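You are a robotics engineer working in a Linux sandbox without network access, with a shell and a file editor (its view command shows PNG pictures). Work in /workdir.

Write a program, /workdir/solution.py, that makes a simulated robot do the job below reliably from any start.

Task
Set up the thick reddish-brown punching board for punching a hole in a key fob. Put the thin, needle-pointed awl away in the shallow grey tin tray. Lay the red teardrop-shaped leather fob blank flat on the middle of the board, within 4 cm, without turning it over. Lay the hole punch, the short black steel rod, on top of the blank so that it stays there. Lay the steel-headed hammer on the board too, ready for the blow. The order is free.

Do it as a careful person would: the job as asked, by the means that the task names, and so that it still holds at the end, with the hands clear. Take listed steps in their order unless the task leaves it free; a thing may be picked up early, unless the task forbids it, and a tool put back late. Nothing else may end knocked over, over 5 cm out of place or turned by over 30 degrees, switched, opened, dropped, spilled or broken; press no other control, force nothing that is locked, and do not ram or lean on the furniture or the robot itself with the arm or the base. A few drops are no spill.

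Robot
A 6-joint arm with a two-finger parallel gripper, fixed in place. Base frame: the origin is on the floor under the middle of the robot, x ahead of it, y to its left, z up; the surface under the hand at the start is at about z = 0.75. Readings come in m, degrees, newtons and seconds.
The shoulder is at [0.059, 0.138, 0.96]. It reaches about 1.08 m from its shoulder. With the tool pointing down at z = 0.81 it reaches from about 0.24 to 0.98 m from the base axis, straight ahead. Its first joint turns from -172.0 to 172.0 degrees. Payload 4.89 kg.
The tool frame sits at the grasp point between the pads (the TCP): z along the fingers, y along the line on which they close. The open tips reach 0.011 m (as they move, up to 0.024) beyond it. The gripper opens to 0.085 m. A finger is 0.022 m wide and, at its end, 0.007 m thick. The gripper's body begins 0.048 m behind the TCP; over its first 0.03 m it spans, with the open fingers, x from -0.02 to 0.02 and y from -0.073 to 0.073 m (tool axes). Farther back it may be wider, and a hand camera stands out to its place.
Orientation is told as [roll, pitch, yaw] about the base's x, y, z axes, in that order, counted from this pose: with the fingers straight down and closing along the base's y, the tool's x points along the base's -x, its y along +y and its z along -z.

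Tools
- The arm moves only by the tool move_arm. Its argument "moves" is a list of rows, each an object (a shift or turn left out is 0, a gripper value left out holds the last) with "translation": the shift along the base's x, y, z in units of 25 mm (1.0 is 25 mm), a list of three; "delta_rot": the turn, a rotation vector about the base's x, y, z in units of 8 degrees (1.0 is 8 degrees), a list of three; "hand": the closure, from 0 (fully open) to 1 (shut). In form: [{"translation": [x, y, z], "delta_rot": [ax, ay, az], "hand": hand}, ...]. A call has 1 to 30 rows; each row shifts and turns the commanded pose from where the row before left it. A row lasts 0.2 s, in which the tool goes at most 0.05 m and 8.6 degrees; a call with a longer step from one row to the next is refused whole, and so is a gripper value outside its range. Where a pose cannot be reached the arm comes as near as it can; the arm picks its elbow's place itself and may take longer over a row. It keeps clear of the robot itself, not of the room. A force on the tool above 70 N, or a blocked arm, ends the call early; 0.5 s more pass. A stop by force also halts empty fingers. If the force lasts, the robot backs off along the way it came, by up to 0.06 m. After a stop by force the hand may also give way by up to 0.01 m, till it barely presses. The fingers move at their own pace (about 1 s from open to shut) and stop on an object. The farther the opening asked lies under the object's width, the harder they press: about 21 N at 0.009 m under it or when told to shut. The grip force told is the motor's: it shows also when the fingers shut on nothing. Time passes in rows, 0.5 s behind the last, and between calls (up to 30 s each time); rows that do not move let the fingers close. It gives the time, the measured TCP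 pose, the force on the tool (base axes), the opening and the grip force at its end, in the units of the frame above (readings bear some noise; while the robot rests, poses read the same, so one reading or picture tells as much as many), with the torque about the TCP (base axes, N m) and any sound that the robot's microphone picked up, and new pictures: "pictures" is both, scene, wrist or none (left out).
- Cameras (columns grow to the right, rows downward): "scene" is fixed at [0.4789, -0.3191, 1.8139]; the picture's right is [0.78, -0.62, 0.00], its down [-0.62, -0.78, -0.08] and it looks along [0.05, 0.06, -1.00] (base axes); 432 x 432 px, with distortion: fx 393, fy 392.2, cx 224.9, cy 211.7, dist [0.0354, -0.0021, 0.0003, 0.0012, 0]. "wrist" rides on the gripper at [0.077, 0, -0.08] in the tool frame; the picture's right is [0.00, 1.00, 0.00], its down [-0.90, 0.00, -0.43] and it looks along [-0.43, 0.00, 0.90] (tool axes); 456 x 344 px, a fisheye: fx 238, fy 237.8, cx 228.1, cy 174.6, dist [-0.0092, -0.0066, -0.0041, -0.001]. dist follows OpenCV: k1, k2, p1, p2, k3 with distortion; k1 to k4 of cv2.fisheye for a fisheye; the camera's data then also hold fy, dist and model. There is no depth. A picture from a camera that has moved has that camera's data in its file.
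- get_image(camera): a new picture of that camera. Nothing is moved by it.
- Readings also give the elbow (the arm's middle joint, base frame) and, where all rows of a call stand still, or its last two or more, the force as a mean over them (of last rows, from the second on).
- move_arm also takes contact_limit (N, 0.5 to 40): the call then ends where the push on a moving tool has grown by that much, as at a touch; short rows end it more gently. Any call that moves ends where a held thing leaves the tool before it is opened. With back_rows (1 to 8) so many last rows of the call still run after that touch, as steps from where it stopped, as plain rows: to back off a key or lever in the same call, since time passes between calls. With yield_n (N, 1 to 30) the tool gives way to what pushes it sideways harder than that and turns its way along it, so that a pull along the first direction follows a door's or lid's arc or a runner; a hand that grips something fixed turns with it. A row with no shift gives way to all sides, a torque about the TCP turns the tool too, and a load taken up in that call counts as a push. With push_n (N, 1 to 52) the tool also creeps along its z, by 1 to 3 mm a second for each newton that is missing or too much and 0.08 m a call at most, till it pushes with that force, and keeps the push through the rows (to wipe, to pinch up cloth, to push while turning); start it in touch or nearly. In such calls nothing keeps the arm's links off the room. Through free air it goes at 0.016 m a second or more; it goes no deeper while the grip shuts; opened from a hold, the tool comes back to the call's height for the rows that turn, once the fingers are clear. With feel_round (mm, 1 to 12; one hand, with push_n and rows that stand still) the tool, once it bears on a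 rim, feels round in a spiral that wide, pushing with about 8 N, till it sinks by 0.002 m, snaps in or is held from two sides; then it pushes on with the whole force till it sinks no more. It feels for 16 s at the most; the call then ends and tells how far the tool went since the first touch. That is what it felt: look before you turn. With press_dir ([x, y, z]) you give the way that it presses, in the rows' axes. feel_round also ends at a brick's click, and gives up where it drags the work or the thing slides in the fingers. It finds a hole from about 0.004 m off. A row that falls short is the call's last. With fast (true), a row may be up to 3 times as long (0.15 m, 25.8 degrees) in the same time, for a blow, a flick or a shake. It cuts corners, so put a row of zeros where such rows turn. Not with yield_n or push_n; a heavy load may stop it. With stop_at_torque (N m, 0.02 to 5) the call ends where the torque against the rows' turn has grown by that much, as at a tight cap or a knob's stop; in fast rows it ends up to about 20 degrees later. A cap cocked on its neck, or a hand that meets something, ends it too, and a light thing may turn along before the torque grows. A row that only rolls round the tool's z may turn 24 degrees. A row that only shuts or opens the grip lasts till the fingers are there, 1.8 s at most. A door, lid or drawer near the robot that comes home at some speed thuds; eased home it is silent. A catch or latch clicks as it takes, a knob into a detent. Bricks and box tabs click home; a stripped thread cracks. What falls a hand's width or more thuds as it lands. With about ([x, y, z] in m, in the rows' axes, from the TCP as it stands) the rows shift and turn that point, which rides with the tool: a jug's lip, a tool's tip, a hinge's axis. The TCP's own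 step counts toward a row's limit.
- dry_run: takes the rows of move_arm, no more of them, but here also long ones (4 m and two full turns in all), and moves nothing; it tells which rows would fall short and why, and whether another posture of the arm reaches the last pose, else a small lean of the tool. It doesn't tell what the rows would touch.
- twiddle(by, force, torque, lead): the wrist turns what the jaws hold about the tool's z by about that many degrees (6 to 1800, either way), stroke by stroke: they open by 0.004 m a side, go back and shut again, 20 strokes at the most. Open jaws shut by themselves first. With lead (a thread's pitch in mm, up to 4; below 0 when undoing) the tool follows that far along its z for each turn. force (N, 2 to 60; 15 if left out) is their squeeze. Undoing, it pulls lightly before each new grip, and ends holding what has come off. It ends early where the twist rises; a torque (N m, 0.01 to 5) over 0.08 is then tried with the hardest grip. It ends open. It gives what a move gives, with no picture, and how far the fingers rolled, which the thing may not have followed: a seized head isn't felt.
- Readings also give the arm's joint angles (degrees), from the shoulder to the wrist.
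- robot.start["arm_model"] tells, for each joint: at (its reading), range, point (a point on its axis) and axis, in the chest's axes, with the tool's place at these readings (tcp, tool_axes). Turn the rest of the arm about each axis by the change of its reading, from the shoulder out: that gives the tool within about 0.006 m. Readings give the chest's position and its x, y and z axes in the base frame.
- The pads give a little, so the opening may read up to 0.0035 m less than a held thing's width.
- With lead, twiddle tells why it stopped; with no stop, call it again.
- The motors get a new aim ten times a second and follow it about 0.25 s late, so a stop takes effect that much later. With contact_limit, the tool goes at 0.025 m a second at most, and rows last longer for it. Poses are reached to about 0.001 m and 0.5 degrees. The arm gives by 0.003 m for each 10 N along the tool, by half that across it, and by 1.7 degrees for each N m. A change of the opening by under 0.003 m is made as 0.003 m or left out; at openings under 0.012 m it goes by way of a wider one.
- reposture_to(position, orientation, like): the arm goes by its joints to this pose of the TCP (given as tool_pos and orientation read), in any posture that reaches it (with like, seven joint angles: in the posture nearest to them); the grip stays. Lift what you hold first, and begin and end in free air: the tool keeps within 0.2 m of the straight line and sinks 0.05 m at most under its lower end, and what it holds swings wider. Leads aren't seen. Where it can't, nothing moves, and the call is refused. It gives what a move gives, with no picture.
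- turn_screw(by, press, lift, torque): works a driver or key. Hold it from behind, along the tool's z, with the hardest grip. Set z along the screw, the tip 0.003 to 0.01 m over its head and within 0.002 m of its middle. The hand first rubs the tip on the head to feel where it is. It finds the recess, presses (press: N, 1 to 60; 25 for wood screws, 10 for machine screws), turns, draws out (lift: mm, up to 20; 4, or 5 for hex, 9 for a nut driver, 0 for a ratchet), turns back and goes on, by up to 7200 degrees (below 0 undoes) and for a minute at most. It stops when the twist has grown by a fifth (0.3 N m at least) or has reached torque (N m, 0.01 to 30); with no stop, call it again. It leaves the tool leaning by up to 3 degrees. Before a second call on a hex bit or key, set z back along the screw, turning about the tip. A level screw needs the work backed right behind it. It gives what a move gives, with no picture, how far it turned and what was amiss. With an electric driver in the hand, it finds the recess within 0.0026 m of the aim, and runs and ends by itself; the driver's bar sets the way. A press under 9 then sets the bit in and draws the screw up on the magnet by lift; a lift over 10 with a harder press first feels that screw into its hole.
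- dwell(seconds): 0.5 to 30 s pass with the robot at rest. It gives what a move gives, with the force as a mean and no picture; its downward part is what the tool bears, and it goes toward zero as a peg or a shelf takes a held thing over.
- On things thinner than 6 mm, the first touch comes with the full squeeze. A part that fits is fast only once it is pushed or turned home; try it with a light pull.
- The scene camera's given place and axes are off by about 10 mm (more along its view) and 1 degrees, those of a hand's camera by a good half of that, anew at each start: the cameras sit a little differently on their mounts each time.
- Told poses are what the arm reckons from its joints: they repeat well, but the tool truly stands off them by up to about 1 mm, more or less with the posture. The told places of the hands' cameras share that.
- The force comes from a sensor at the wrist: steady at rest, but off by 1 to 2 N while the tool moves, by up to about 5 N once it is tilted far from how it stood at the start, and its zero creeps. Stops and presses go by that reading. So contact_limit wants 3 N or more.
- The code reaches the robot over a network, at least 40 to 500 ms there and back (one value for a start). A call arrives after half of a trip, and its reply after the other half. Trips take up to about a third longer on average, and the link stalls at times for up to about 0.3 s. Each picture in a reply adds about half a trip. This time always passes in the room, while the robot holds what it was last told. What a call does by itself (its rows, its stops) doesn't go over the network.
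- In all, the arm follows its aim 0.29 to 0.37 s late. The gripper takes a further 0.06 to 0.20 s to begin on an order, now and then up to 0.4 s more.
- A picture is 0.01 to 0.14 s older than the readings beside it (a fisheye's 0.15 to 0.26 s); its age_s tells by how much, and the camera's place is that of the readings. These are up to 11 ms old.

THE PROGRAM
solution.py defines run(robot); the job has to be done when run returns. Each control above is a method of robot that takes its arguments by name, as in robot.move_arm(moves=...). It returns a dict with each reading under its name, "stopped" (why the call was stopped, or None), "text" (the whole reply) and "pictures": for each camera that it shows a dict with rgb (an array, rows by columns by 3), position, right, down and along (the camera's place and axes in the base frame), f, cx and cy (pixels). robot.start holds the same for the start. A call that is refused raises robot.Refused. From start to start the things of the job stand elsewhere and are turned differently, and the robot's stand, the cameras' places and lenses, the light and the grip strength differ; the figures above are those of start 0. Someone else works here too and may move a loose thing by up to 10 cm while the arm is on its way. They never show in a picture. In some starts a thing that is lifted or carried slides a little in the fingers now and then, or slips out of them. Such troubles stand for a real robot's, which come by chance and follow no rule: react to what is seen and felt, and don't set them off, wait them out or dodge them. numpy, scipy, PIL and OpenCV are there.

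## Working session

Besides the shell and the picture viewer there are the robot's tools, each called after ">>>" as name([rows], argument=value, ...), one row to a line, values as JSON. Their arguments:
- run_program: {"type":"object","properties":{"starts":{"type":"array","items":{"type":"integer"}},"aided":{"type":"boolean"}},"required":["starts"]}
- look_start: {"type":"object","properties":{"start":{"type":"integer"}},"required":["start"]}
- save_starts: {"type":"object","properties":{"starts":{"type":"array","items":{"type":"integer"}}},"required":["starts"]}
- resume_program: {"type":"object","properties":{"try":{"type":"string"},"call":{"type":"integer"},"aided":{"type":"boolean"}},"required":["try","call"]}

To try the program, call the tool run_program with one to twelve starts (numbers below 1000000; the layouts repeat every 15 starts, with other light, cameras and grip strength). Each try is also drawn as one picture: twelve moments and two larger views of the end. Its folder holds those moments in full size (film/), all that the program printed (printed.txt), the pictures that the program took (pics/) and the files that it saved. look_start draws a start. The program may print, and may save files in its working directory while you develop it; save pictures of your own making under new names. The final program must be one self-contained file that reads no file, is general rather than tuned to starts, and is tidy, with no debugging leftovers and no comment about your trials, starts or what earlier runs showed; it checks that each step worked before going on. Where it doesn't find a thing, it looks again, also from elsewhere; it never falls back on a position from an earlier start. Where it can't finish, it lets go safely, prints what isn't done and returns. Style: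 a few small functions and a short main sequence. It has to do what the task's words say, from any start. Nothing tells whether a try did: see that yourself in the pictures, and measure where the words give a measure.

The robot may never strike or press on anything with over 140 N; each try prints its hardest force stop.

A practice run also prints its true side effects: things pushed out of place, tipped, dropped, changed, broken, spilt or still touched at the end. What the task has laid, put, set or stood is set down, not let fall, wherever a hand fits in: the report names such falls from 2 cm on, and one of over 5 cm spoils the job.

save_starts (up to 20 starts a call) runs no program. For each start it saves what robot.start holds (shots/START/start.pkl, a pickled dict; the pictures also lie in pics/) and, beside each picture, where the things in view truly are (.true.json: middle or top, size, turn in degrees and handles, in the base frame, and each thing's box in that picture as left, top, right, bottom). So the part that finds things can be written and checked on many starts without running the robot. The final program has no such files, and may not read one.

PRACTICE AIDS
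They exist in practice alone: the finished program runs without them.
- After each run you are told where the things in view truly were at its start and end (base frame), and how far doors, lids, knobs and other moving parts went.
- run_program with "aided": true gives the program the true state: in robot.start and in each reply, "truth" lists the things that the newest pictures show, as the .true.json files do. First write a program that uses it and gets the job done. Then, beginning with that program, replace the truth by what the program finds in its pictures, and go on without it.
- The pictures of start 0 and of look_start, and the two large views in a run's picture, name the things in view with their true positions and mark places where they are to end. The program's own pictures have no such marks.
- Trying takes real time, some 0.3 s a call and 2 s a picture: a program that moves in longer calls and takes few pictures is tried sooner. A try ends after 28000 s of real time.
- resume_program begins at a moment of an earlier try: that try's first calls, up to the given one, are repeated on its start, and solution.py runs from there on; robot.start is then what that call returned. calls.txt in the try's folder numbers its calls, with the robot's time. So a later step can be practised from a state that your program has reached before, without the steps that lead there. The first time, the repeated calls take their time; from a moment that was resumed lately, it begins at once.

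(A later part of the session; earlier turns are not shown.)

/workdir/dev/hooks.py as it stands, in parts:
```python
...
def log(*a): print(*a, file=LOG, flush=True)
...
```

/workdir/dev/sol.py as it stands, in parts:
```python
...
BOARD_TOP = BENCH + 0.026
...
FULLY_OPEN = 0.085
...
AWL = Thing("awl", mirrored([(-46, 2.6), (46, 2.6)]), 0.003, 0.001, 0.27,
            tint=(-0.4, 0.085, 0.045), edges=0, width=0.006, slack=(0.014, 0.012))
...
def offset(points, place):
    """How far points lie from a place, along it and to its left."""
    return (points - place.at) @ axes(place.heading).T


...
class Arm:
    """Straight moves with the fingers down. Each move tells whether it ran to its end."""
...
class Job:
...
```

View /workdir/runs/014_start32/film.png

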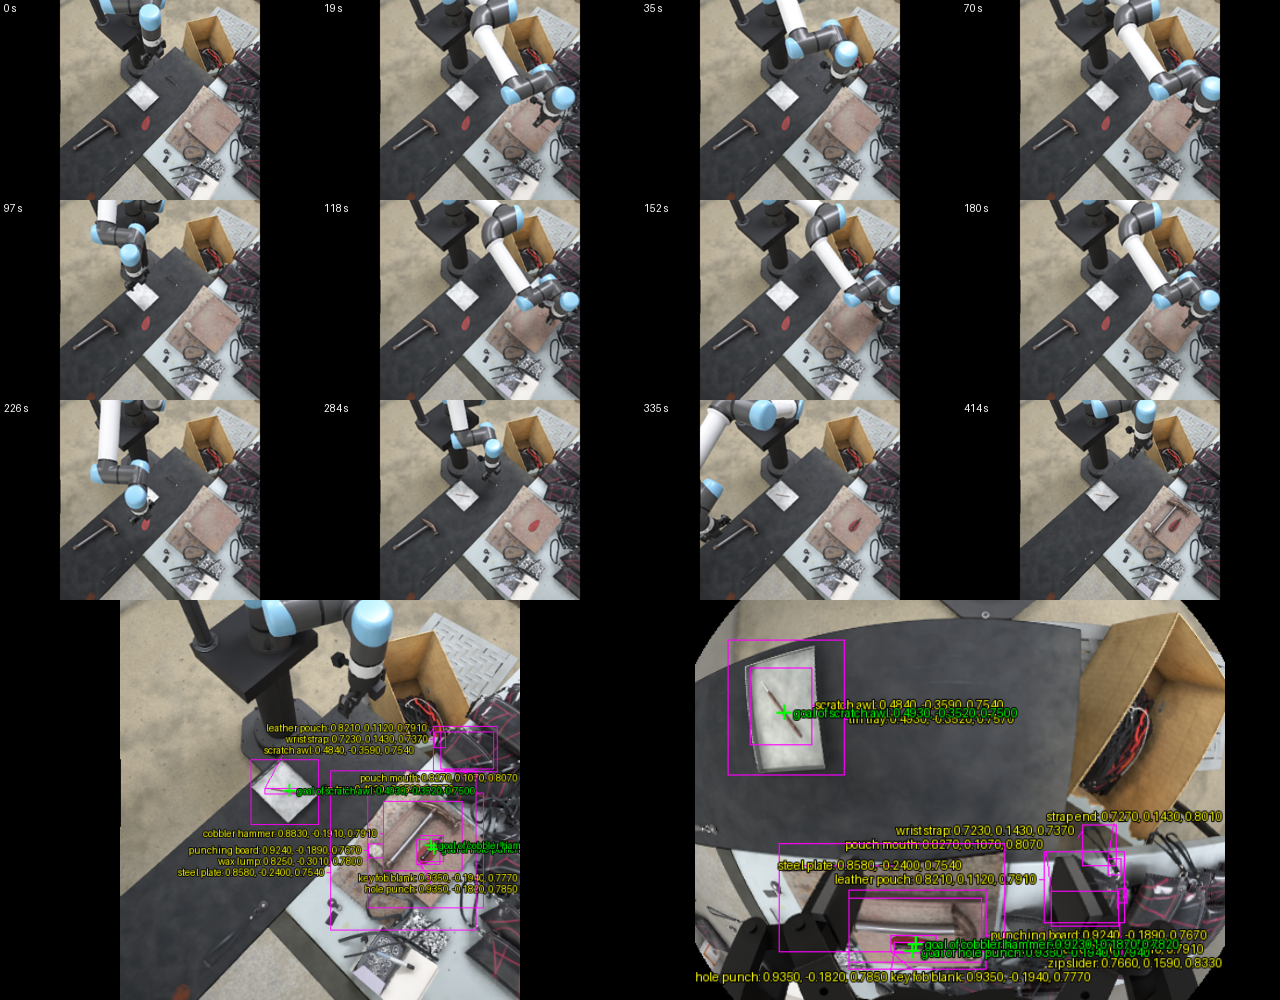

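```bash
cd /workdir && f(){ awk -v a=$2 -v b=$3 '{t=($1=="SIGHT")?$2:$1; if(t+0>0) T=t+0; if(T>=a&&T<=b) print}' runs/$1/log.txt | grep -v "reach 0.2 " | cut -c1-170; }; echo 35; f 014_start35 103 140; echo 49; f 014_start49 60 90; echo 39; f 014_start39 160 200; echo; f 014_start39 228 290
```

```text
35
    104.1 2 {'pictures': 'wrist'} [0.489, -0.2286, 0.9403] [0.0, 0.0, 0.1] F [-1.0, -0.9, 0.8] w 0.0853  
SIGHT 104.1 blank reach 0.14 score 0.87 ([0.49, -0.23], 254.0, 0.75) err -2 -1.0 ang -1 z 0.752
    108.3 16  [0.4926, -0.2186, 0.8296] [-0.1, 0.3, -106.0] F [-0.9, -1.4, 0.5] w 0.0853  
    109.4 2 {'pictures': 'wrist'} [0.4924, -0.2185, 0.8295] [-0.1, 0.3, -105.9] F [-1.0, -1.3, 0.7] w 0.0853  
SIGHT 109.4 blank reach 0.14 score 0.70 ([0.488, -0.227], 254.0, 0.75) err 0 0.8 ang -1 z 0.752
>> take blank
    111.0 1  [0.4924, -0.2185, 0.8295] [-0.2, 0.3, -105.9] F [-0.8, -1.3, 0.6] w 0.058  
    112.0 1  [0.492, -0.2162, 0.8103] [0.3, -0.2, -105.9] F [-0.4, -0.3, 0.1] w 0.058  
    115.8 16 {'contact_limit': 3} [0.4913, -0.2163, 0.7692] [-0.1, -0.2, -105.8] F [-0.5, -0.7, 1.5] w 0.058 stopped in row 16: the force on the tool changed by as much a
    116.8 1  [0.4917, -0.2154, 0.7713] [-0.1, 0.3, -105.8] F [-0.5, -0.9, 0.1] w 0.058  
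    118.2 1  [0.4923, -0.2157, 0.7733] [0.0, 0.2, -105.8] F [-1.5, 0.4, 4.9] w 0.0325  
<< take False
    120.0 1  [0.4924, -0.2157, 0.7733] [-0.1, 0.3, -105.8] F [-0.5, -0.4, -0.4] w 0.0452  
    121.8 5  [0.4919, -0.2154, 0.8639] [0.0, 0.2, -105.8] F [0.5, -0.8, -0.1] w 0.0452  
    123.3 1  [0.492, -0.2154, 0.8638] [0.1, 0.2, -105.8] F [0.5, -0.7, -0.3] w 0.0853  
    127.3 16  [0.4887, -0.2289, 0.9405] [0.3, 0.0, -0.3] F [-0.1, -0.6, -0.3] w 0.0853  
    128.4 2 {'pictures': 'wrist'} [0.4888, -0.2288, 0.9404] [0.3, 0.0, -0.4] F [-0.4, -0.8, -0.6] w 0.0853  
SIGHT 128.4 blank reach 0.14 score 0.84 ([0.553, -0.22], 258.0, 0.75) err -2 -0.2 ang 1 z 0.752
    132.4 15  [0.5551, -0.2076, 0.8294] [-0.5, -0.1, -101.8] F [-0.8, -0.4, 1.0] w 0.0853  
    133.5 2 {'pictures': 'wrist'} [0.5549, -0.2075, 0.8295] [-0.5, 0.0, -101.7] F [-0.4, -0.5, 1.1] w 0.0853  
SIGHT 133.5 blank reach 0.14 score 0.69 ([0.552, -0.217], 254.0, 0.75) err 1 0.9 ang -3 z 0.752
>> take blank
    135.3 1  [0.5549, -0.2075, 0.8295] [-0.5, 0.0, -101.7] F [-0.6, -0.3, 1.0] w 0.058  
    136.2 1  [0.5554, -0.2056, 0.81] [0.1, 0.0, -106.0] F [-0.6, -0.6, 1.0] w 0.058  
49
    61.6 3  [0.9229, -0.115, 0.8563] [0.1, -0.1, 6.0] F [0.1, 0.1, 0.3] w 0.0853  
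    62.8 2 {'pictures': 'wrist'} [0.9228, -0.115, 0.8564] [0.1, -0.1, 6.0] F [0.0, 0.4, 0.3] w 0.0853  
SIGHT 62.8 awl reach 0.14 score 0.46 ([0.926, -0.116], 4.0, 0.776) err -16 -0.6 ang -3 z 0.778
>> take awl
    65.4 1  [0.9228, -0.1149, 0.8563] [0.1, -0.1, 6.0] F [0.4, 0.3, 0.2] w 0.0204  
    66.3 1  [0.9263, -0.1164, 0.8354] [0.1, 0.1, 4.2] F [0.9, 0.4, -0.3] w 0.0204  
    69.9 23 {'contact_limit': 3} [0.9262, -0.1168, 0.7999] [0.1, 0.1, 4.2] F [0.7, -0.1, 1.3] w 0.0204 stopped in row 15: the force on the tool changed by as much as was 
    70.8 1  [0.9262, -0.1167, 0.7999] [0.1, 0.1, 4.2] F [0.5, 0.4, 0.6] w 0.0204  
    72.1 1  [0.9261, -0.1163, 0.7997] [-0.3, 0.2, 4.2] F [0.2, 1.7, 2.1] w 0.0  
<< take False
    73.4 1  [0.9261, -0.1166, 0.8] [-0.3, 0.2, 4.2] F [-1.5, -0.9, 2.7] w 0.0116  
    75.0 4  [0.9261, -0.1159, 0.8655] [0.0, -0.4, 4.2] F [0.5, -0.1, 0.9] w 0.012  
    76.9 1  [0.9261, -0.1159, 0.8655] [0.0, -0.4, 4.2] F [0.3, 0.5, 0.6] w 0.0853  
    80.2 13  [0.5583, -0.4308, 0.9397] [0.2, -0.1, 0.3] F [0.1, 0.8, -0.1] w 0.0853  
    81.3 2 {'pictures': 'wrist'} [0.5585, -0.4306, 0.9397] [0.2, 0.0, 0.3] F [0.1, 0.6, -0.1] w 0.0853  
SIGHT 81.3 tray reach 0.14 score 0.78 ([0.558, -0.43], 180.0, 0.75) err -2 -0.0 ang -180 z 0.75
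    85.7 13  [0.9261, -0.1167, 0.9654] [-0.4, -0.5, -0.2] F [0.7, -0.4, -0.5] w 0.0853  
    87.7 2 {'pictures': 'wrist'} [0.9264, -0.1157, 0.9653] [-0.4, -0.4, -0.2] F [0.5, -0.5, 0.0] w 0.0853  
SIGHT 87.7 awl reach 0.14 score 0.43 ([0.855, -0.114], 6.0, 0.776) err -12 -3.4 ang -1 z 0.778
39
    161.5 15 {'contact_limit': 3} [0.4959, -0.1542, 0.7742] [0.1, -0.1, 0.2] F [0.4, 0.1, 0.1] w 0.0263 stopped in row 15: the force on the tool changed by as much as was
    162.4 1  [0.4945, -0.1537, 0.7752] [-0.2, 0.3, -0.3] F [0.4, 0.2, -0.2] w 0.0263  
    164.0 1  [0.4946, -0.1537, 0.7752] [-0.1, 0.4, -0.3] F [0.5, 0.3, -0.2] w 0.0109  
<< take True
>> bring punch
    165.4 3 {'contact_limit': 20} [0.4945, -0.1536, 0.7833] [0.1, -0.1, 0.2] F [0.6, 0.0, -1.2] w 0.0109  
    166.7 2  [0.4942, -0.1534, 0.821] [0.1, -0.1, 0.2] F [0.2, -0.2, -0.9] w 0.0109  
    168.8 7  [0.6553, -0.1765, 0.8212] [-0.2, 0.1, -4.1] F [0.4, -0.1, -0.5] w 0.0109  
    170.4 7  [0.7559, -0.1831, 0.8208] [-0.2, 0.3, -4.1] F [0.8, 0.2, -0.1] w 0.0 stopped in row 5: the held thing left the tool; the commanded pose is  
<< bring False
    171.8 1  [0.7561, -0.1832, 0.8209] [-0.2, 0.2, -4.1] F [0.5, -0.1, -0.2] w 0.012  
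    173.1 3  [0.7555, -0.1832, 0.8657] [-0.2, 0.2, -4.1] F [0.3, 0.1, -0.5] w 0.012  
    175.1 1  [0.7556, -0.1832, 0.8656] [-0.2, 0.2, -4.1] F [0.4, 0.1, -0.5] w 0.0848  
    176.9 5  [0.8809, -0.1991, 0.9661] [0.2, 0.1, -0.2] F [0.6, 0.0, -0.8] w 0.0848  
    178.1 2 {'pictures': 'wrist'} [0.8807, -0.1993, 0.9662] [0.2, 0.0, -0.2] F [0.2, 0.0, -0.6] w 0.0848  
SIGHT 178.1 blank reach 0.14 score 0.84 ([0.88, -0.199], 90.0, 0.776) err 3 -0.6 ang -2 z 0.778
    180.1 4  [0.7556, -0.178, 0.9398] [0.3, -0.2, 0.3] F [0.9, 0.1, -0.5] w 0.0848  
    181.2 2 {'pictures': 'wrist'} [0.7561, -0.178, 0.9398] [0.3, -0.1, 0.2] F [0.9, 0.3, -0.4] w 0.0848  
SIGHT 181.2 punch reach 0.14 score 0.54 ([0.707, -0.179], 342.0, 0.75) err 1 -0.4 ang -2 z 0.763
    183.5 4  [0.7022, -0.1779, 0.8301] [0.0, 0.0, -18.0] F [0.8, -0.3, -0.1] w 0.0848  
    184.6 2 {'pictures': 'wrist'} [0.7024, -0.1778, 0.8301] [0.0, 0.0, -18.0] F [0.8, 0.0, -0.1] w 0.0848  
SIGHT 184.6 punch reach 0.14 score 0.54 ([0.711, -0.183], 342.0, 0.75) err -4 1.7 ang -2 z 0.763
>> take punch
    186.9 1  [0.7024, -0.1778, 0.8301] [0.0, 0.0, -18.0] F [0.8, 0.0, -0.1] w 0.0263  
    187.8 1  [0.7065, -0.1809, 0.8098] [-0.2, 0.0, -18.0] F [0.3, -0.4, -0.7] w 0.0263  
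    190.8 14 {'contact_limit': 3} [0.7068, -0.1816, 0.7826] [-0.3, -0.1, -18.0] F [0.8, -0.1, 0.4] w 0.0263 stopped in row 11: the force on the tool changed by as much as
    191.7 1  [0.7063, -0.1806, 0.7833] [0.1, 0.2, -18.0] F [0.6, -0.2, -0.4] w 0.0263  
    193.4 1  [0.7062, -0.1806, 0.7832] [0.0, 0.2, -18.0] F [0.5, 0.0, -0.3] w 0.0109  
<< take True
>> bring punch
    194.8 3 {'contact_limit': 20} [0.7063, -0.1806, 0.7914] [0.0, 0.2, -18.0] F [0.5, 0.2, -1.1] w 0.0109  
    195.9 2  [0.7064, -0.181, 0.8211] [0.2, -0.1, -18.0] F [0.5, 0.6, -1.1] w 0.0109  
    199.8 16  [0.881, -0.1939, 0.821] [-0.4, 0.0, 90.0] F [0.5, 0.0, -1.1] w 0.0109  

    229.6 16  [0.4522, -0.7164, 0.8299] [0.1, 0.2, -105.9] F [0.2, 0.3, -0.2] w 0.0851  
    230.8 2 {'pictures': 'wrist'} [0.4521, -0.7164, 0.8297] [0.1, 0.2, -106.0] F [0.6, 0.2, 0.1] w 0.0851  
SIGHT 230.8 hammer reach 0.14 score 0.78 ([0.433, -0.776], 74.0, 0.75) err 6 -3.3 ang -1 z 0.765
>> take hammer
    232.8 1  [0.4522, -0.7164, 0.8296] [0.1, 0.2, -106.0] F [0.5, 0.3, -0.2] w 0.0319  
    233.8 1  [0.449, -0.7193, 0.8104] [0.1, 0.2, -106.0] F [0.6, -0.1, -0.1] w 0.0319  
    237.5 15 {'contact_limit': 3} [0.4488, -0.7189, 0.7739] [0.1, -0.5, -106.0] F [0.6, 0.0, 0.4] w 0.0319 stopped in row 15: the force on the tool changed by as much as 
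    238.4 1  [0.449, -0.7188, 0.7753] [0.1, 0.2, -106.0] F [0.3, -0.3, -0.4] w 0.0319  
    239.8 1  [0.4491, -0.7187, 0.7755] [0.2, 0.2, -105.9] F [1.2, 0.3, -0.3] w 0.0171  
<< take True
>> bring hammer
    241.1 3 {'contact_limit': 20} [0.449, -0.7186, 0.7835] [0.1, 0.1, -106.0] F [0.6, 0.0, -3.6] w 0.0168  
    242.4 3  [0.4489, -0.7186, 0.8413] [-0.3, -0.3, -105.9] F [0.6, 0.0, -0.6] w 0.0059 stopped in row 3: the held thing left the tool; the commanded pose is  
<< bring False
    243.5 1  [0.449, -0.7184, 0.8416] [-0.3, -0.3, -105.9] F [0.3, -0.1, -0.6] w 0.0179  
    244.7 2  [0.4491, -0.7187, 0.8665] [0.1, 0.0, -106.0] F [0.6, 0.0, -0.3] w 0.0179  
    246.5 1  [0.4489, -0.7187, 0.8662] [0.1, 0.1, -106.0] F [0.7, 0.0, -0.6] w 0.0851  
    250.4 16  [0.4472, -0.7778, 0.9398] [0.1, -0.1, 0.0] F [0.5, 0.2, -0.3] w 0.0851  
    251.6 2 {'pictures': 'wrist'} [0.4474, -0.7778, 0.9394] [0.1, -0.1, -0.1] F [0.4, 0.2, -0.3] w 0.0851  
SIGHT 251.6 hammer reach 0.14 score 0.79 ([0.433, -0.775], 72.0, 0.75) err 2 0.2 ang -2 z 0.765
    255.9 16  [0.4505, -0.7175, 0.8306] [-0.1, 0.2, -107.8] F [1.2, 0.2, -0.4] w 0.0851  
    257.0 2 {'pictures': 'wrist'} [0.4503, -0.7176, 0.8306] [-0.1, 0.3, -107.7] F [0.7, 0.1, -0.2] w 0.0851  
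SIGHT 257.0 hammer reach 0.14 score 0.80 ([0.429, -0.776], 72.0, 0.75) err 4 -2.8 ang -2 z 0.765
>> take hammer
    259.2 1  [0.4503, -0.7176, 0.8306] [-0.1, 0.3, -107.7] F [0.7, 0.1, -0.2] w 0.0316  
    260.1 1  [0.4478, -0.7175, 0.8096] [-0.2, -0.4, -108.2] F [0.6, 0.0, -0.4] w 0.0316  
    263.6 14 {'contact_limit': 3} [0.448, -0.7175, 0.7739] [0.2, -0.1, -108.2] F [0.5, 0.1, 0.3] w 0.0316 stopped in row 14: the force on the tool changed by as much as w
    264.6 1  [0.4477, -0.719, 0.775] [-0.1, 0.3, -108.2] F [0.6, 0.1, -0.3] w 0.0316  
    266.1 1  [0.4477, -0.7189, 0.7749] [-0.1, 0.3, -108.2] F [0.8, 0.5, -0.3] w 0.0168  
<< take True
>> bring hammer
    267.5 3 {'contact_limit': 20} [0.4478, -0.7187, 0.7831] [0.1, -0.2, -108.2] F [0.5, 0.1, -4.1] w 0.0168  
    268.8 3  [0.4475, -0.7188, 0.8427] [-0.2, -0.1, -108.2] F [0.8, -0.1, -4.0] w 0.0168  
    274.9 27  [0.6641, -0.0814, 0.8421] [0.3, 0.3, -91.7] F [0.5, -0.1, -3.9] w 0.0168  
    277.1 7  [0.831, -0.0939, 0.8414] [-0.2, 0.1, -92.3] F [0.6, -0.3, -4.0] w 0.0168  
    278.3 2  [0.8242, -0.1341, 0.8419] [0.0, -0.5, -91.7] F [0.9, 0.6, -3.9] w 0.0168  
    282.3 25 {'contact_limit': 8} [0.8241, -0.1343, 0.8034] [0.6, 0.4, -91.5] F [-0.3, 0.0, -1.6] w 0.0168 stopped in row 16: the force on the tool changed by as much as 
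<< bring True
    283.6 1  [0.8239, -0.133, 0.804] [0.2, 0.2, -92.0] F [0.5, 0.2, -0.1] w 0.0291  
    285.3 4  [0.8241, -0.1339, 0.8658] [-0.1, -0.1, -92.0] F [0.5, 0.3, -0.3] w 0.0291  
    287.0 1  [0.8242, -0.1337, 0.8658] [-0.2, -0.1, -92.0] F [0.6, 0.1, -0.2] w 0.0851  
```

```bash
cd /workdir && cat > dev/drops.py <<'EOF'

# ======== forced drops (development only) ========
RNG = None; LEFT = {}; ARMED = [None]
_bring2, _send2, _run2 = Job.bring, Arm.send, run
def bring(self, thing, end, yaw, floor):
    ARMED[0] = None
    if LEFT.get(thing.name, 0) > 0:
        LEFT[thing.name] -= 1
        b = self.eyes.board; u = RNG.random()
        d_now = offset(self.arm.at, b)[1]
        if u < .5 and ((thing is AWL and d_now < .1) or (thing is not AWL and d_now > .2)):
            edge = RNG.uniform(.08, .16)
            test = (lambda p: offset(p, b)[1] > edge) if thing is AWL else (lambda p: offset(p, b)[1] < edge and abs(offset(p, b)[0]) < .15)
        else:
            r = RNG.uniform(.01, .13); test = lambda p: np.linalg.norm(p - end) < r
        ARMED[0] = (thing, test)
    r = _bring2(self, thing, end, yaw, floor); ARMED[0] = None
    return r
def send2(self, rows, **o):
    if ARMED[0] and not o and 'translation' in rows[0] and self.z > BOARD_TOP + .04:
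        thing, test = ARMED[0]; p = self.at.copy()
        for i, row in enumerate(rows):
            p = p + np.array(row['translation'][:2]) * .025
            if test(p):
                ARMED[0] = None
                part = (p - self.at)
                _send2(self, rows[:i + 1])
                self.closure = 1 - (thing.width + .008) / FULLY_OPEN
                _send2(self, [{}]); log('DROP', thing.name, self.at); STATS.append('DROP')
                return False
    return _send2(self, rows, **o)
Job.bring, Arm.send = bring, send2
def run(robot):
    global RNG
    RNG = np.random.default_rng(int(robot.start['pictures']['scene']['rgb'].sum()))
    LEFT.update(awl=2, blank=2, punch=2, hammer=2)
    _run2(robot)
EOF
cat dev/sol.py dev/hooks.py dev/drops.py > solution.py && python -c "import ast;ast.parse(open('solution.py').read())"
```

```text
(no output)
```

>>> run_program(starts=[55,56,57,58,59,60], aided=true)

```text
start 55: the program ran to its end; ended at 568 s after 316 calls; force stops 1, the hardest at 70 N; side effects: none; picture: runs/015_start55/film.png
truly, at the start (base frame, m): scratch awl middle [0.91, -0.169, 0.778], turned -83.0 degrees; tin tray top [0.56, -0.48, 0.75], turned -90.0 degrees; key fob blank middle [0.392, -0.175, 0.752], turned -175.0 degrees; punching board middle [0.874, -0.189, 0.767], turned -90.0 degrees; hole punch middle [0.503, -0.152, 0.756], turned -90.0 degrees; cobbler hammer middle [0.403, -0.597, 0.765], turned -90.0 degrees; zip slider middle [0.716, 0.159, 0.833], slid to 0.0 (shut 0.0, open 0.119); strap end middle [0.677, 0.143, 0.801], turned to -2.0 degrees (shut -70.0, open 70.0); strap end middle [0.684, 0.295, 0.82], turned to -2.5 degrees (shut -70.0, open 70.0); pouch mouth middle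 [0.777, 0.107, 0.807], turned to -0.0 degrees (shut 0.0, open 26.0); wrist strap middle [0.672, 0.143, 0.737]; pouch mouth middle [0.802, 0.269, 0.844], turned to -0.0 degrees (shut 0.0, open 26.0); strap end middle [0.717, 0.364, 0.823], turned to -0.4 degrees (shut -70.0, open 70.0); wrist strap middle [0.68, 0.295, 0.757]; leather pouch middle [0.771, 0.112, 0.791], turned -7.0 degrees; leather pouch middle [0.796, 0.267, 0.825], turned -1.0 degrees
truly, at the end (base frame, m): scratch awl middle [0.547, -0.485, 0.754], turned -57.0 degrees; tin tray top [0.558, -0.475, 0.75], turned -90.0 degrees; key fob blank middle [0.885, -0.197, 0.778], turned 84.0 degrees; punching board middle [0.872, -0.197, 0.767], turned -88.0 degrees; hole punch middle [0.886, -0.186, 0.785], turned 175.0 degrees; cobbler hammer middle [0.832, -0.188, 0.791], turned -90.0 degrees; strap end middle [0.677, 0.143, 0.801], turned to -2.5 degrees (shut -70.0, open 70.0); zip slider middle [0.716, 0.159, 0.833], slid to 0.0 (shut 0.0, open 0.119); pouch mouth middle [0.776, 0.107, 0.807], turned to -0.0 degrees (shut 0.0, open 26.0); leather pouch middle [0.771, 0.112, 0.791], turned -7.0 degrees; wax lump middle [0.776, -0.312, 0.78], turned -88.0 degrees; wrist strap middle [0.673, 0.143, 0.737]; steel plate middle [0.808, -0.24, 0.754], turned -90.0 degrees; wrist strap middle [0.852, 0.113, 0.814]; pouch mouth middle [0.879, 0.063, 0.803], turned to 0.0 degrees (shut 0.0, open 26.0); strapless pouch middle [0.878, 0.064, 0.786], turned 31.0 degrees
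truly, parts that move: zip slider slides from 0 (shut) to 119 (open) mm: 0 at the start, 0 to 0 on the way, 0 at the end; strap end turns from -70 (shut) to 70 (open) degrees: -2 at the start, -2 to -2 on the way, -2 at the end; strap end turns from -70 (shut) to 70 (open) degrees: -2.5 at the start, -2.5 to -2.5 on the way, -2.5 at the end; pouch mouth turns from 0 (shut) to 26 (open) degrees: -0 at the start, -0 to -0 on the way, -0 at the end; pouch mouth turns from 0 (shut) to 26 (open) degrees: -0 at the start, -0 to -0 on the way, -0 at the end; strap end turns from -70 (shut) to 70 (open) degrees: -0.4 at the start, -0.4 to -0.4 on the way, -0.4 at the end; strap end turns from -70 (shut) to 70 (open) degrees: -1.5 at the start, -2.5 to 0 on the way, -2.5 at the end; pouch mouth turns from 0 (shut) to 26 (open) degrees: -0 at the start, -0 to -0 on the way, -0 at the end
Done: all four things are in their places.
survey take:awl@74 DROP bring:awl@112 DROP bring:awl@139 DROP bring:blank@205 DROP bring:blank@228 DROP bring:punch@294 DROP bring:punch@322 DROP bring:hammer@398 take:hammer@424 take:hammer@474 DROP bring:hammer@502

start 56: the program ran to its end; ended at 492 s after 272 calls; force stops 0; side effects: none; picture: runs/015_start56/film.png
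truly, at the start (base frame, m): scratch awl middle [0.91, -0.118, 0.778], turned -83.0 degrees; tin tray top [0.431, -0.218, 0.75], turned -180.0 degrees; key fob blank middle [0.579, -0.196, 0.752], turned 49.0 degrees; punching board middle [0.874, -0.139, 0.767], turned -90.0 degrees; hole punch middle [0.503, -0.102, 0.756], turned -90.0 degrees; cobbler hammer middle [0.418, -0.56, 0.765], turned 89.0 degrees; strap end middle [0.677, 0.193, 0.801], turned to -2.0 degrees (shut -70.0, open 70.0); zip slider middle [0.716, 0.209, 0.833], slid to 0.0 (shut 0.0, open 0.119); pouch mouth middle [0.777, 0.157, 0.807], turned to -0.0 degrees (shut 0.0, open 26.0); leather pouch middle [0.771, 0.162, 0.791], turned -7.0 degrees; wrist strap middle [0.672, 0.193, 0.737]; wrist strap middle [0.852, 0.163, 0.814]; pouch mouth middle [0.879, 0.113, 0.803], turned to -0.0 degrees (shut 0.0, open 26.0); strapless pouch middle [0.878, 0.114, 0.786], turned 31.0 degrees; steel plate middle [0.808, -0.19, 0.754], turned -90.0 degrees; zip slider middle [0.761, 0.275, 0.792], slid to -0.0 (shut 0.0, open 0.133)
truly, at the end (base frame, m): scratch awl middle [0.429, -0.202, 0.754], turned -143.0 degrees; tin tray top [0.432, -0.218, 0.75], turned -178.0 degrees; key fob blank middle [0.88, -0.139, 0.777], turned -89.0 degrees; punching board middle [0.874, -0.139, 0.767], turned -90.0 degrees; hole punch middle [0.881, -0.151, 0.785], turned 0.0 degrees; cobbler hammer middle [0.829, -0.142, 0.791], turned -88.0 degrees; tin tray middle [0.432, -0.218, 0.757], turned -178.0 degrees; wax lump middle [0.775, -0.251, 0.78], turned -90.0 degrees; strap end middle [0.677, 0.193, 0.801], turned to -2.3 degrees (shut -70.0, open 70.0); steel plate middle [0.808, -0.19, 0.754], turned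 -90.0 degrees; zip slider middle [0.716, 0.209, 0.833], slid to 0.0 (shut 0.0, open 0.119); pouch mouth middle [0.776, 0.157, 0.807], turned to -0.0 degrees (shut 0.0, open 26.0); leather pouch middle [0.771, 0.162, 0.791], turned -7.0 degrees; wrist strap middle [0.673, 0.193, 0.737]; pouch mouth middle [0.879, 0.113, 0.803], turned to 0.0 degrees (shut 0.0, open 26.0); wrist strap middle [0.852, 0.163, 0.814]
truly, parts that move: strap end turns from -70 (shut) to 70 (open) degrees: -2 at the start, -2.5 to 0 on the way, -2.3 at the end; zip slider slides from 0 (shut) to 119 (open) mm: 0 at the start, 0 to 0 on the way, 0 at the end; pouch mouth turns from 0 (shut) to 26 (open) degrees: -0 at the start, -0 to -0 on the way, -0 at the end; pouch mouth turns from 0 (shut) to 26 (open) degrees: -0 at the start, -0 to -0 on the way, 0 at the end; zip slider slides from 0 (shut) to 133 (open) mm: -0 at the start, -0 to -0 on the way, -0 at the end; pouch mouth turns from 0 (shut) to 26 (open) degrees: -0 at the start, -0 to -0 on the way, -0 at the end; strap end turns from -70 (shut) to 70 (open) degrees: -1.5 at the start, -1.7 to -1.5 on the way, -1.7 at the end; strap end turns from -70 (shut) to 70 (open) degrees: -0.9 at the start, -1 to -0.7 on the way, -0.7 at the end
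Done: all four things are in their places.
survey take:awl@74 DROP bring:awl@113 DROP bring:awl@141 DROP bring:blank@209 DROP bring:blank@232 DROP bring:punch@298 DROP bring:punch@324 DROP bring:hammer@400 DROP bring:hammer@428

start 57: the program ran to its end; ended at 509 s after 292 calls; force stops 0; side effects: scratch awl was let fall 4 cm into its place; picture: runs/015_start57/film.png
truly, at the start (base frame, m): scratch awl middle [0.91, -0.119, 0.778], turned -83.0 degrees; tin tray top [0.56, -0.43, 0.75], turned -90.0 degrees; key fob blank middle [0.394, -0.179, 0.752], turned 123.0 degrees; punching board middle [0.874, -0.139, 0.767], turned -90.0 degrees; hole punch middle [0.503, -0.102, 0.756], turned -90.0 degrees; cobbler hammer middle [0.421, -0.659, 0.765], turned -107.0 degrees; wax lump middle [0.775, -0.251, 0.78], turned -90.0 degrees; tin tray middle [0.56, -0.43, 0.757], turned -90.0 degrees; steel plate middle [0.808, -0.19, 0.754], turned -90.0 degrees; ring tab middle [0.794, -0.44, 0.753], turned 10.0 degrees; wrist strap middle [0.907, -0.339, 0.76]; leather blank middle [0.813, -0.474, 0.751], turned -90.0 degrees; strap end middle [0.945, -0.364, 0.76], turned -90.0 degrees; wrist strap tab middle [0.65, -0.593, 0.753], turned -90.0 degrees; leather strip middle [0.959, -0.41, 0.79]; leather strip middle [0.969, -0.4, 0.8]
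truly, at the end (base frame, m): scratch awl middle [0.55, -0.437, 0.754], turned -55.0 degrees; tin tray top [0.559, -0.428, 0.75], turned -89.0 degrees; key fob blank middle [0.884, -0.141, 0.777], turned 88.0 degrees; punching board middle [0.875, -0.139, 0.767], turned -90.0 degrees; hole punch middle [0.884, -0.122, 0.785], turned 175.0 degrees; cobbler hammer middle [0.832, -0.139, 0.791], turned -90.0 degrees; wax lump middle [0.775, -0.251, 0.78], turned -90.0 degrees; strap end middle [0.677, 0.193, 0.801], turned to -2.4 degrees (shut -70.0, open 70.0); steel plate middle [0.808, -0.19, 0.754], turned -90.0 degrees; zip slider middle [0.716, 0.209, 0.833], slid to 0.0 (shut 0.0, open 0.119); pouch mouth middle [0.777, 0.157, 0.807], turned to -0.0 degrees (shut 0.0, open 26.0); leather pouch middle [0.771, 0.162, 0.791], turned -7.0 degrees; tin tray middle [0.559, -0.428, 0.757], turned -89.0 degrees; wrist strap middle [0.673, 0.193, 0.737]; pouch mouth middle [0.879, 0.113, 0.803], turned to 0.0 degrees (shut 0.0, open 26.0); wrist strap middle [0.852, 0.163, 0.814]
truly, parts that move: strap end turns from -70 (shut) to 70 (open) degrees: -1.5 at the start, -1.8 to -1.5 on the way, -1.8 at the end; pouch mouth turns from 0 (shut) to 26 (open) degrees: -0 at the start, -0 to -0 on the way, 0 at the end; strap end turns from -70 (shut) to 70 (open) degrees: -0.9 at the start, -1 to -0.7 on the way, -0.7 at the end; pouch mouth turns from 0 (shut) to 26 (open) degrees: -0 at the start, -0 to -0 on the way, -0 at the end; strap end turns from -70 (shut) to 70 (open) degrees: -1.5 at the start, -2.5 to 0 on the way, -2.4 at the end; pouch mouth turns from 0 (shut) to 26 (open) degrees: -0 at the start, -0 to -0 on the way, 0 at the end; zip slider slides from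 0 (shut) to 109 (open) mm: -0 at the start, -0 to -0 on the way, -0 at the end; zip slider slides from 0 (shut) to 122 (open) mm: 0 at the start, 0 to 0 on the way, 0 at the end
Done: all four things are in their places.
survey take:awl@72 DROP bring:awl@108 DROP bring:awl@135 DROP bring:blank@202 DROP bring:blank@225 DROP bring:punch@289 DROP bring:punch@313 bring:punch@340 DROP bring:hammer@417 DROP bring:hammer@447

start 58: the program ran to its end; ended at 835 s after 480 calls; force stops 0; side effects: none; picture: runs/015_start58/film.png
truly, at the start (base frame, m): scratch awl middle [0.91, -0.119, 0.778], turned -83.0 degrees; tin tray top [0.507, -0.351, 0.75], turned 86.0 degrees; key fob blank middle [0.448, -0.166, 0.752], turned -21.0 degrees; punching board middle [0.874, -0.139, 0.767], turned -90.0 degrees; hole punch middle [0.503, -0.102, 0.756], turned -90.0 degrees; cobbler hammer middle [0.408, -0.673, 0.765], turned -99.0 degrees; tin tray middle [0.507, -0.351, 0.757], turned 86.0 degrees
truly, at the end (base frame, m): scratch awl middle [0.502, -0.4, 0.754], turned 117.0 degrees; tin tray top [0.514, -0.395, 0.75], turned 81.0 degrees; key fob blank middle [0.881, -0.138, 0.777], turned -91.0 degrees; punching board middle [0.874, -0.139, 0.767], turned -90.0 degrees; hole punch middle [0.881, -0.149, 0.785], turned -2.0 degrees; cobbler hammer middle [0.829, -0.14, 0.791], turned -88.0 degrees; wax lump middle [0.775, -0.251, 0.78], turned -90.0 degrees; strap end middle [0.677, 0.193, 0.801], turned to -2.3 degrees (shut -70.0, open 70.0); steel plate middle [0.808, -0.19, 0.754], turned -90.0 degrees; zip slider middle [0.716, 0.209, 0.833], slid to 0.0 (shut 0.0, open 0.119); tin tray middle [0.514, -0.395, 0.757], turned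 81.0 degrees; pouch mouth middle [0.777, 0.157, 0.807], turned to -0.0 degrees (shut 0.0, open 26.0); leather pouch middle [0.771, 0.162, 0.791], turned -7.0 degrees; wrist strap middle [0.673, 0.193, 0.737]; pouch mouth middle [0.879, 0.113, 0.803], turned to 0.0 degrees (shut 0.0, open 26.0)
truly, parts that move: strap end turns from -70 (shut) to 70 (open) degrees: -1.5 at the start, -2.3 to 0 on the way, -2.3 at the end; pouch mouth turns from 0 (shut) to 26 (open) degrees: -0 at the start, -0 to -0 on the way, 0 at the end; pouch mouth turns from 0 (shut) to 26 (open) degrees: -0 at the start, -0 to -0 on the way, -0 at the end; pouch mouth turns from 0 (shut) to 26 (open) degrees: -0 at the start, -0 to -0 on the way, 0 at the end; strap end turns from -70 (shut) to 70 (open) degrees: -1.5 at the start, -1.7 to -1.5 on the way, -1.7 at the end; zip slider slides from 0 (shut) to 109 (open) mm: -0 at the start, -0 to -0 on the way, -0 at the end; zip slider slides from 0 (shut) to 122 (open) mm: 0 at the start, 0 to 0 on the way, 0 at the end; pouch mouth turns from 0 (shut) to 26 (open) degrees: -0 at the start, -0 to -0 on the way, -0 at the end
Done: all four things are in their places.
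survey DROP bring:awl@86 DROP bring:awl@114 bring:awl@138 bring:awl@168 take:awl@189 take:awl@211 take:awl@232 take:awl@254 take:awl@276 take:awl@298 DROP bring:blank@329 DROP bring:blank@354 bring:punch@418 DROP bring:punch@452 DROP bring:hammer@532 DROP bring:hammer@562 take:awl@622 take:awl@644 take:awl@665 take:awl@687 take:awl@710 take:awl@731 take:awl@753

start 59: the program ran to its end; ended at 563 s after 301 calls; force stops 0; side effects: none; picture: runs/015_start59/film.png
truly, at the start (base frame, m): scratch awl middle [0.91, -0.169, 0.778], turned -83.0 degrees; tin tray top [0.56, -0.48, 0.75], turned -90.0 degrees; key fob blank middle [0.447, -0.302, 0.752], turned 29.0 degrees; punching board middle [0.874, -0.189, 0.767], turned -90.0 degrees; hole punch middle [0.503, -0.152, 0.756], turned -90.0 degrees; cobbler hammer middle [0.403, -0.597, 0.765], turned -90.0 degrees; wax lump middle [0.775, -0.301, 0.78], turned -90.0 degrees; steel plate middle [0.808, -0.24, 0.754], turned -90.0 degrees; strap end middle [0.677, 0.143, 0.801], turned to -2.0 degrees (shut -70.0, open 70.0); zip slider middle [0.716, 0.159, 0.833], slid to 0.0 (shut 0.0, open 0.119); pouch mouth middle [0.777, 0.107, 0.807], turned to -0.0 degrees (shut 0.0, open 26.0); leather pouch middle [0.771, 0.112, 0.791], turned -7.0 degrees; tin tray middle [0.56, -0.48, 0.757], turned -90.0 degrees; wrist strap middle [0.672, 0.143, 0.737]; pouch mouth middle [0.879, 0.063, 0.803], turned to -0.0 degrees (shut 0.0, open 26.0); wrist strap middle [0.852, 0.113, 0.814]
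truly, at the end (base frame, m): scratch awl middle [0.547, -0.489, 0.754], turned -55.0 degrees; tin tray top [0.563, -0.485, 0.75], turned -90.0 degrees; key fob blank middle [0.886, -0.191, 0.777], turned -91.0 degrees; punching board middle [0.875, -0.189, 0.767], turned -90.0 degrees; hole punch middle [0.886, -0.196, 0.785], turned 4.0 degrees; cobbler hammer middle [0.835, -0.192, 0.791], turned -88.0 degrees; strap end middle [0.677, 0.143, 0.801], turned to -2.5 degrees (shut -70.0, open 70.0); zip slider middle [0.716, 0.159, 0.833], slid to 0.0 (shut 0.0, open 0.119); pouch mouth middle [0.776, 0.107, 0.807], turned to -0.0 degrees (shut 0.0, open 26.0); wax lump middle [0.776, -0.301, 0.78], turned -90.0 degrees; leather pouch middle [0.771, 0.112, 0.791], turned -7.0 degrees; wrist strap middle [0.673, 0.143, 0.737]; steel plate middle [0.808, -0.24, 0.754], turned -90.0 degrees; wrist strap middle [0.852, 0.113, 0.814]; pouch mouth middle [0.879, 0.063, 0.803], turned to 0.0 degrees (shut 0.0, open 26.0); strapless pouch middle [0.878, 0.064, 0.786], turned 31.0 degrees
truly, parts that move: strap end turns from -70 (shut) to 70 (open) degrees: -2 at the start, -2.5 to 0 on the way, -2.5 at the end; zip slider slides from 0 (shut) to 119 (open) mm: 0 at the start, 0 to 0 on the way, 0 at the end; pouch mouth turns from 0 (shut) to 26 (open) degrees: -0 at the start, -0 to -0 on the way, -0 at the end; pouch mouth turns from 0 (shut) to 26 (open) degrees: -0 at the start, -0 to -0 on the way, 0 at the end; pouch mouth turns from 0 (shut) to 26 (open) degrees: -0 at the start, -0 to -0 on the way, -0 at the end; pouch mouth turns from 0 (shut) to 26 (open) degrees: -0 at the start, -0 to -0 on the way, 0 at the end; strap end turns from -70 (shut) to 70 (open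) degrees: -1.5 at the start, -1.8 to -1.5 on the way, -1.7 at the end; strap end turns from -70 (shut) to 70 (open) degrees: -0.9 at the start, -1 to -0.6 on the way, -0.6 at the end
Done: all four things are in their places.
survey take:awl@76 bring:awl@111 DROP bring:awl@149 bring:awl@176 DROP bring:blank@247 DROP bring:blank@271 DROP bring:punch@340 bring:punch@365 bring:hammer@435 DROP bring:hammer@469 bring:hammer@498

start 60: the program ran to its end; ended at 521 s after 259 calls; force stops 0; side effects: none; picture: runs/015_start60/film.png
truly, at the start (base frame, m): scratch awl middle [0.91, -0.169, 0.778], turned -83.0 degrees; tin tray top [0.57, -0.422, 0.75], turned 6.0 degrees; key fob blank middle [0.604, -0.142, 0.752], turned 95.0 degrees; punching board middle [0.874, -0.189, 0.767], turned -90.0 degrees; hole punch middle [0.503, -0.152, 0.756], turned -90.0 degrees; cobbler hammer middle [0.403, -0.597, 0.765], turned -90.0 degrees; tin tray middle [0.57, -0.422, 0.757], turned 6.0 degrees
truly, at the end (base frame, m): scratch awl middle [0.557, -0.41, 0.754], turned -139.0 degrees; tin tray top [0.569, -0.423, 0.75], turned 6.0 degrees; key fob blank middle [0.883, -0.189, 0.777], turned 89.0 degrees; punching board middle [0.874, -0.189, 0.767], turned -90.0 degrees; hole punch middle [0.884, -0.178, 0.785], turned -179.0 degrees; cobbler hammer middle [0.832, -0.192, 0.791], turned -88.0 degrees; strap end middle [0.677, 0.143, 0.801], turned to -2.3 degrees (shut -70.0, open 70.0); zip slider middle [0.794, 0.072, 0.818], slid to 0.0 (shut 0.0, open 0.122); zip slider middle [0.716, 0.159, 0.833], slid to 0.0 (shut 0.0, open 0.119); pouch mouth middle [0.777, 0.107, 0.807], turned to -0.0 degrees (shut 0.0, open 26.0);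 wax lump middle [0.775, -0.301, 0.78], turned -90.0 degrees; leather pouch middle [0.771, 0.112, 0.791], turned -7.0 degrees; wrist strap middle [0.673, 0.143, 0.737]; steel plate middle [0.808, -0.24, 0.754], turned -90.0 degrees; tin tray middle [0.569, -0.423, 0.757], turned 6.0 degrees; wrist strap middle [0.852, 0.113, 0.814]
truly, parts that move: strap end turns from -70 (shut) to 70 (open) degrees: -1.5 at the start, -2.3 to 0 on the way, -2.3 at the end; pouch mouth turns from 0 (shut) to 26 (open) degrees: -0 at the start, -0 to -0 on the way, -0 at the end; pouch mouth turns from 0 (shut) to 26 (open) degrees: -0 at the start, -0 to -0 on the way, -0 at the end; pouch mouth turns from 0 (shut) to 26 (open) degrees: -0 at the start, -0 to -0 on the way, -0 at the end; strap end turns from -70 (shut) to 70 (open) degrees: -1.5 at the start, -1.7 to -1.5 on the way, -1.7 at the end; strap end turns from -70 (shut) to 70 (open) degrees: -0.9 at the start, -0.9 to -0.7 on the way, -0.7 at the end; zip slider slides from 0 (shut) to 109 (open) mm: -0 at the start, -0 to -0 on the way, -0 at the end; zip slider slides from 0 (shut) to 122 (open) mm: 0 at the start, 0 to 0 on the way, 0 at the end
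Done: all four things are in their places.
survey DROP bring:awl@93 DROP bring:awl@123 DROP bring:blank@202 DROP bring:blank@230 DROP bring:punch@305 DROP bring:punch@335 DROP bring:hammer@419 DROP bring:hammer@450
```

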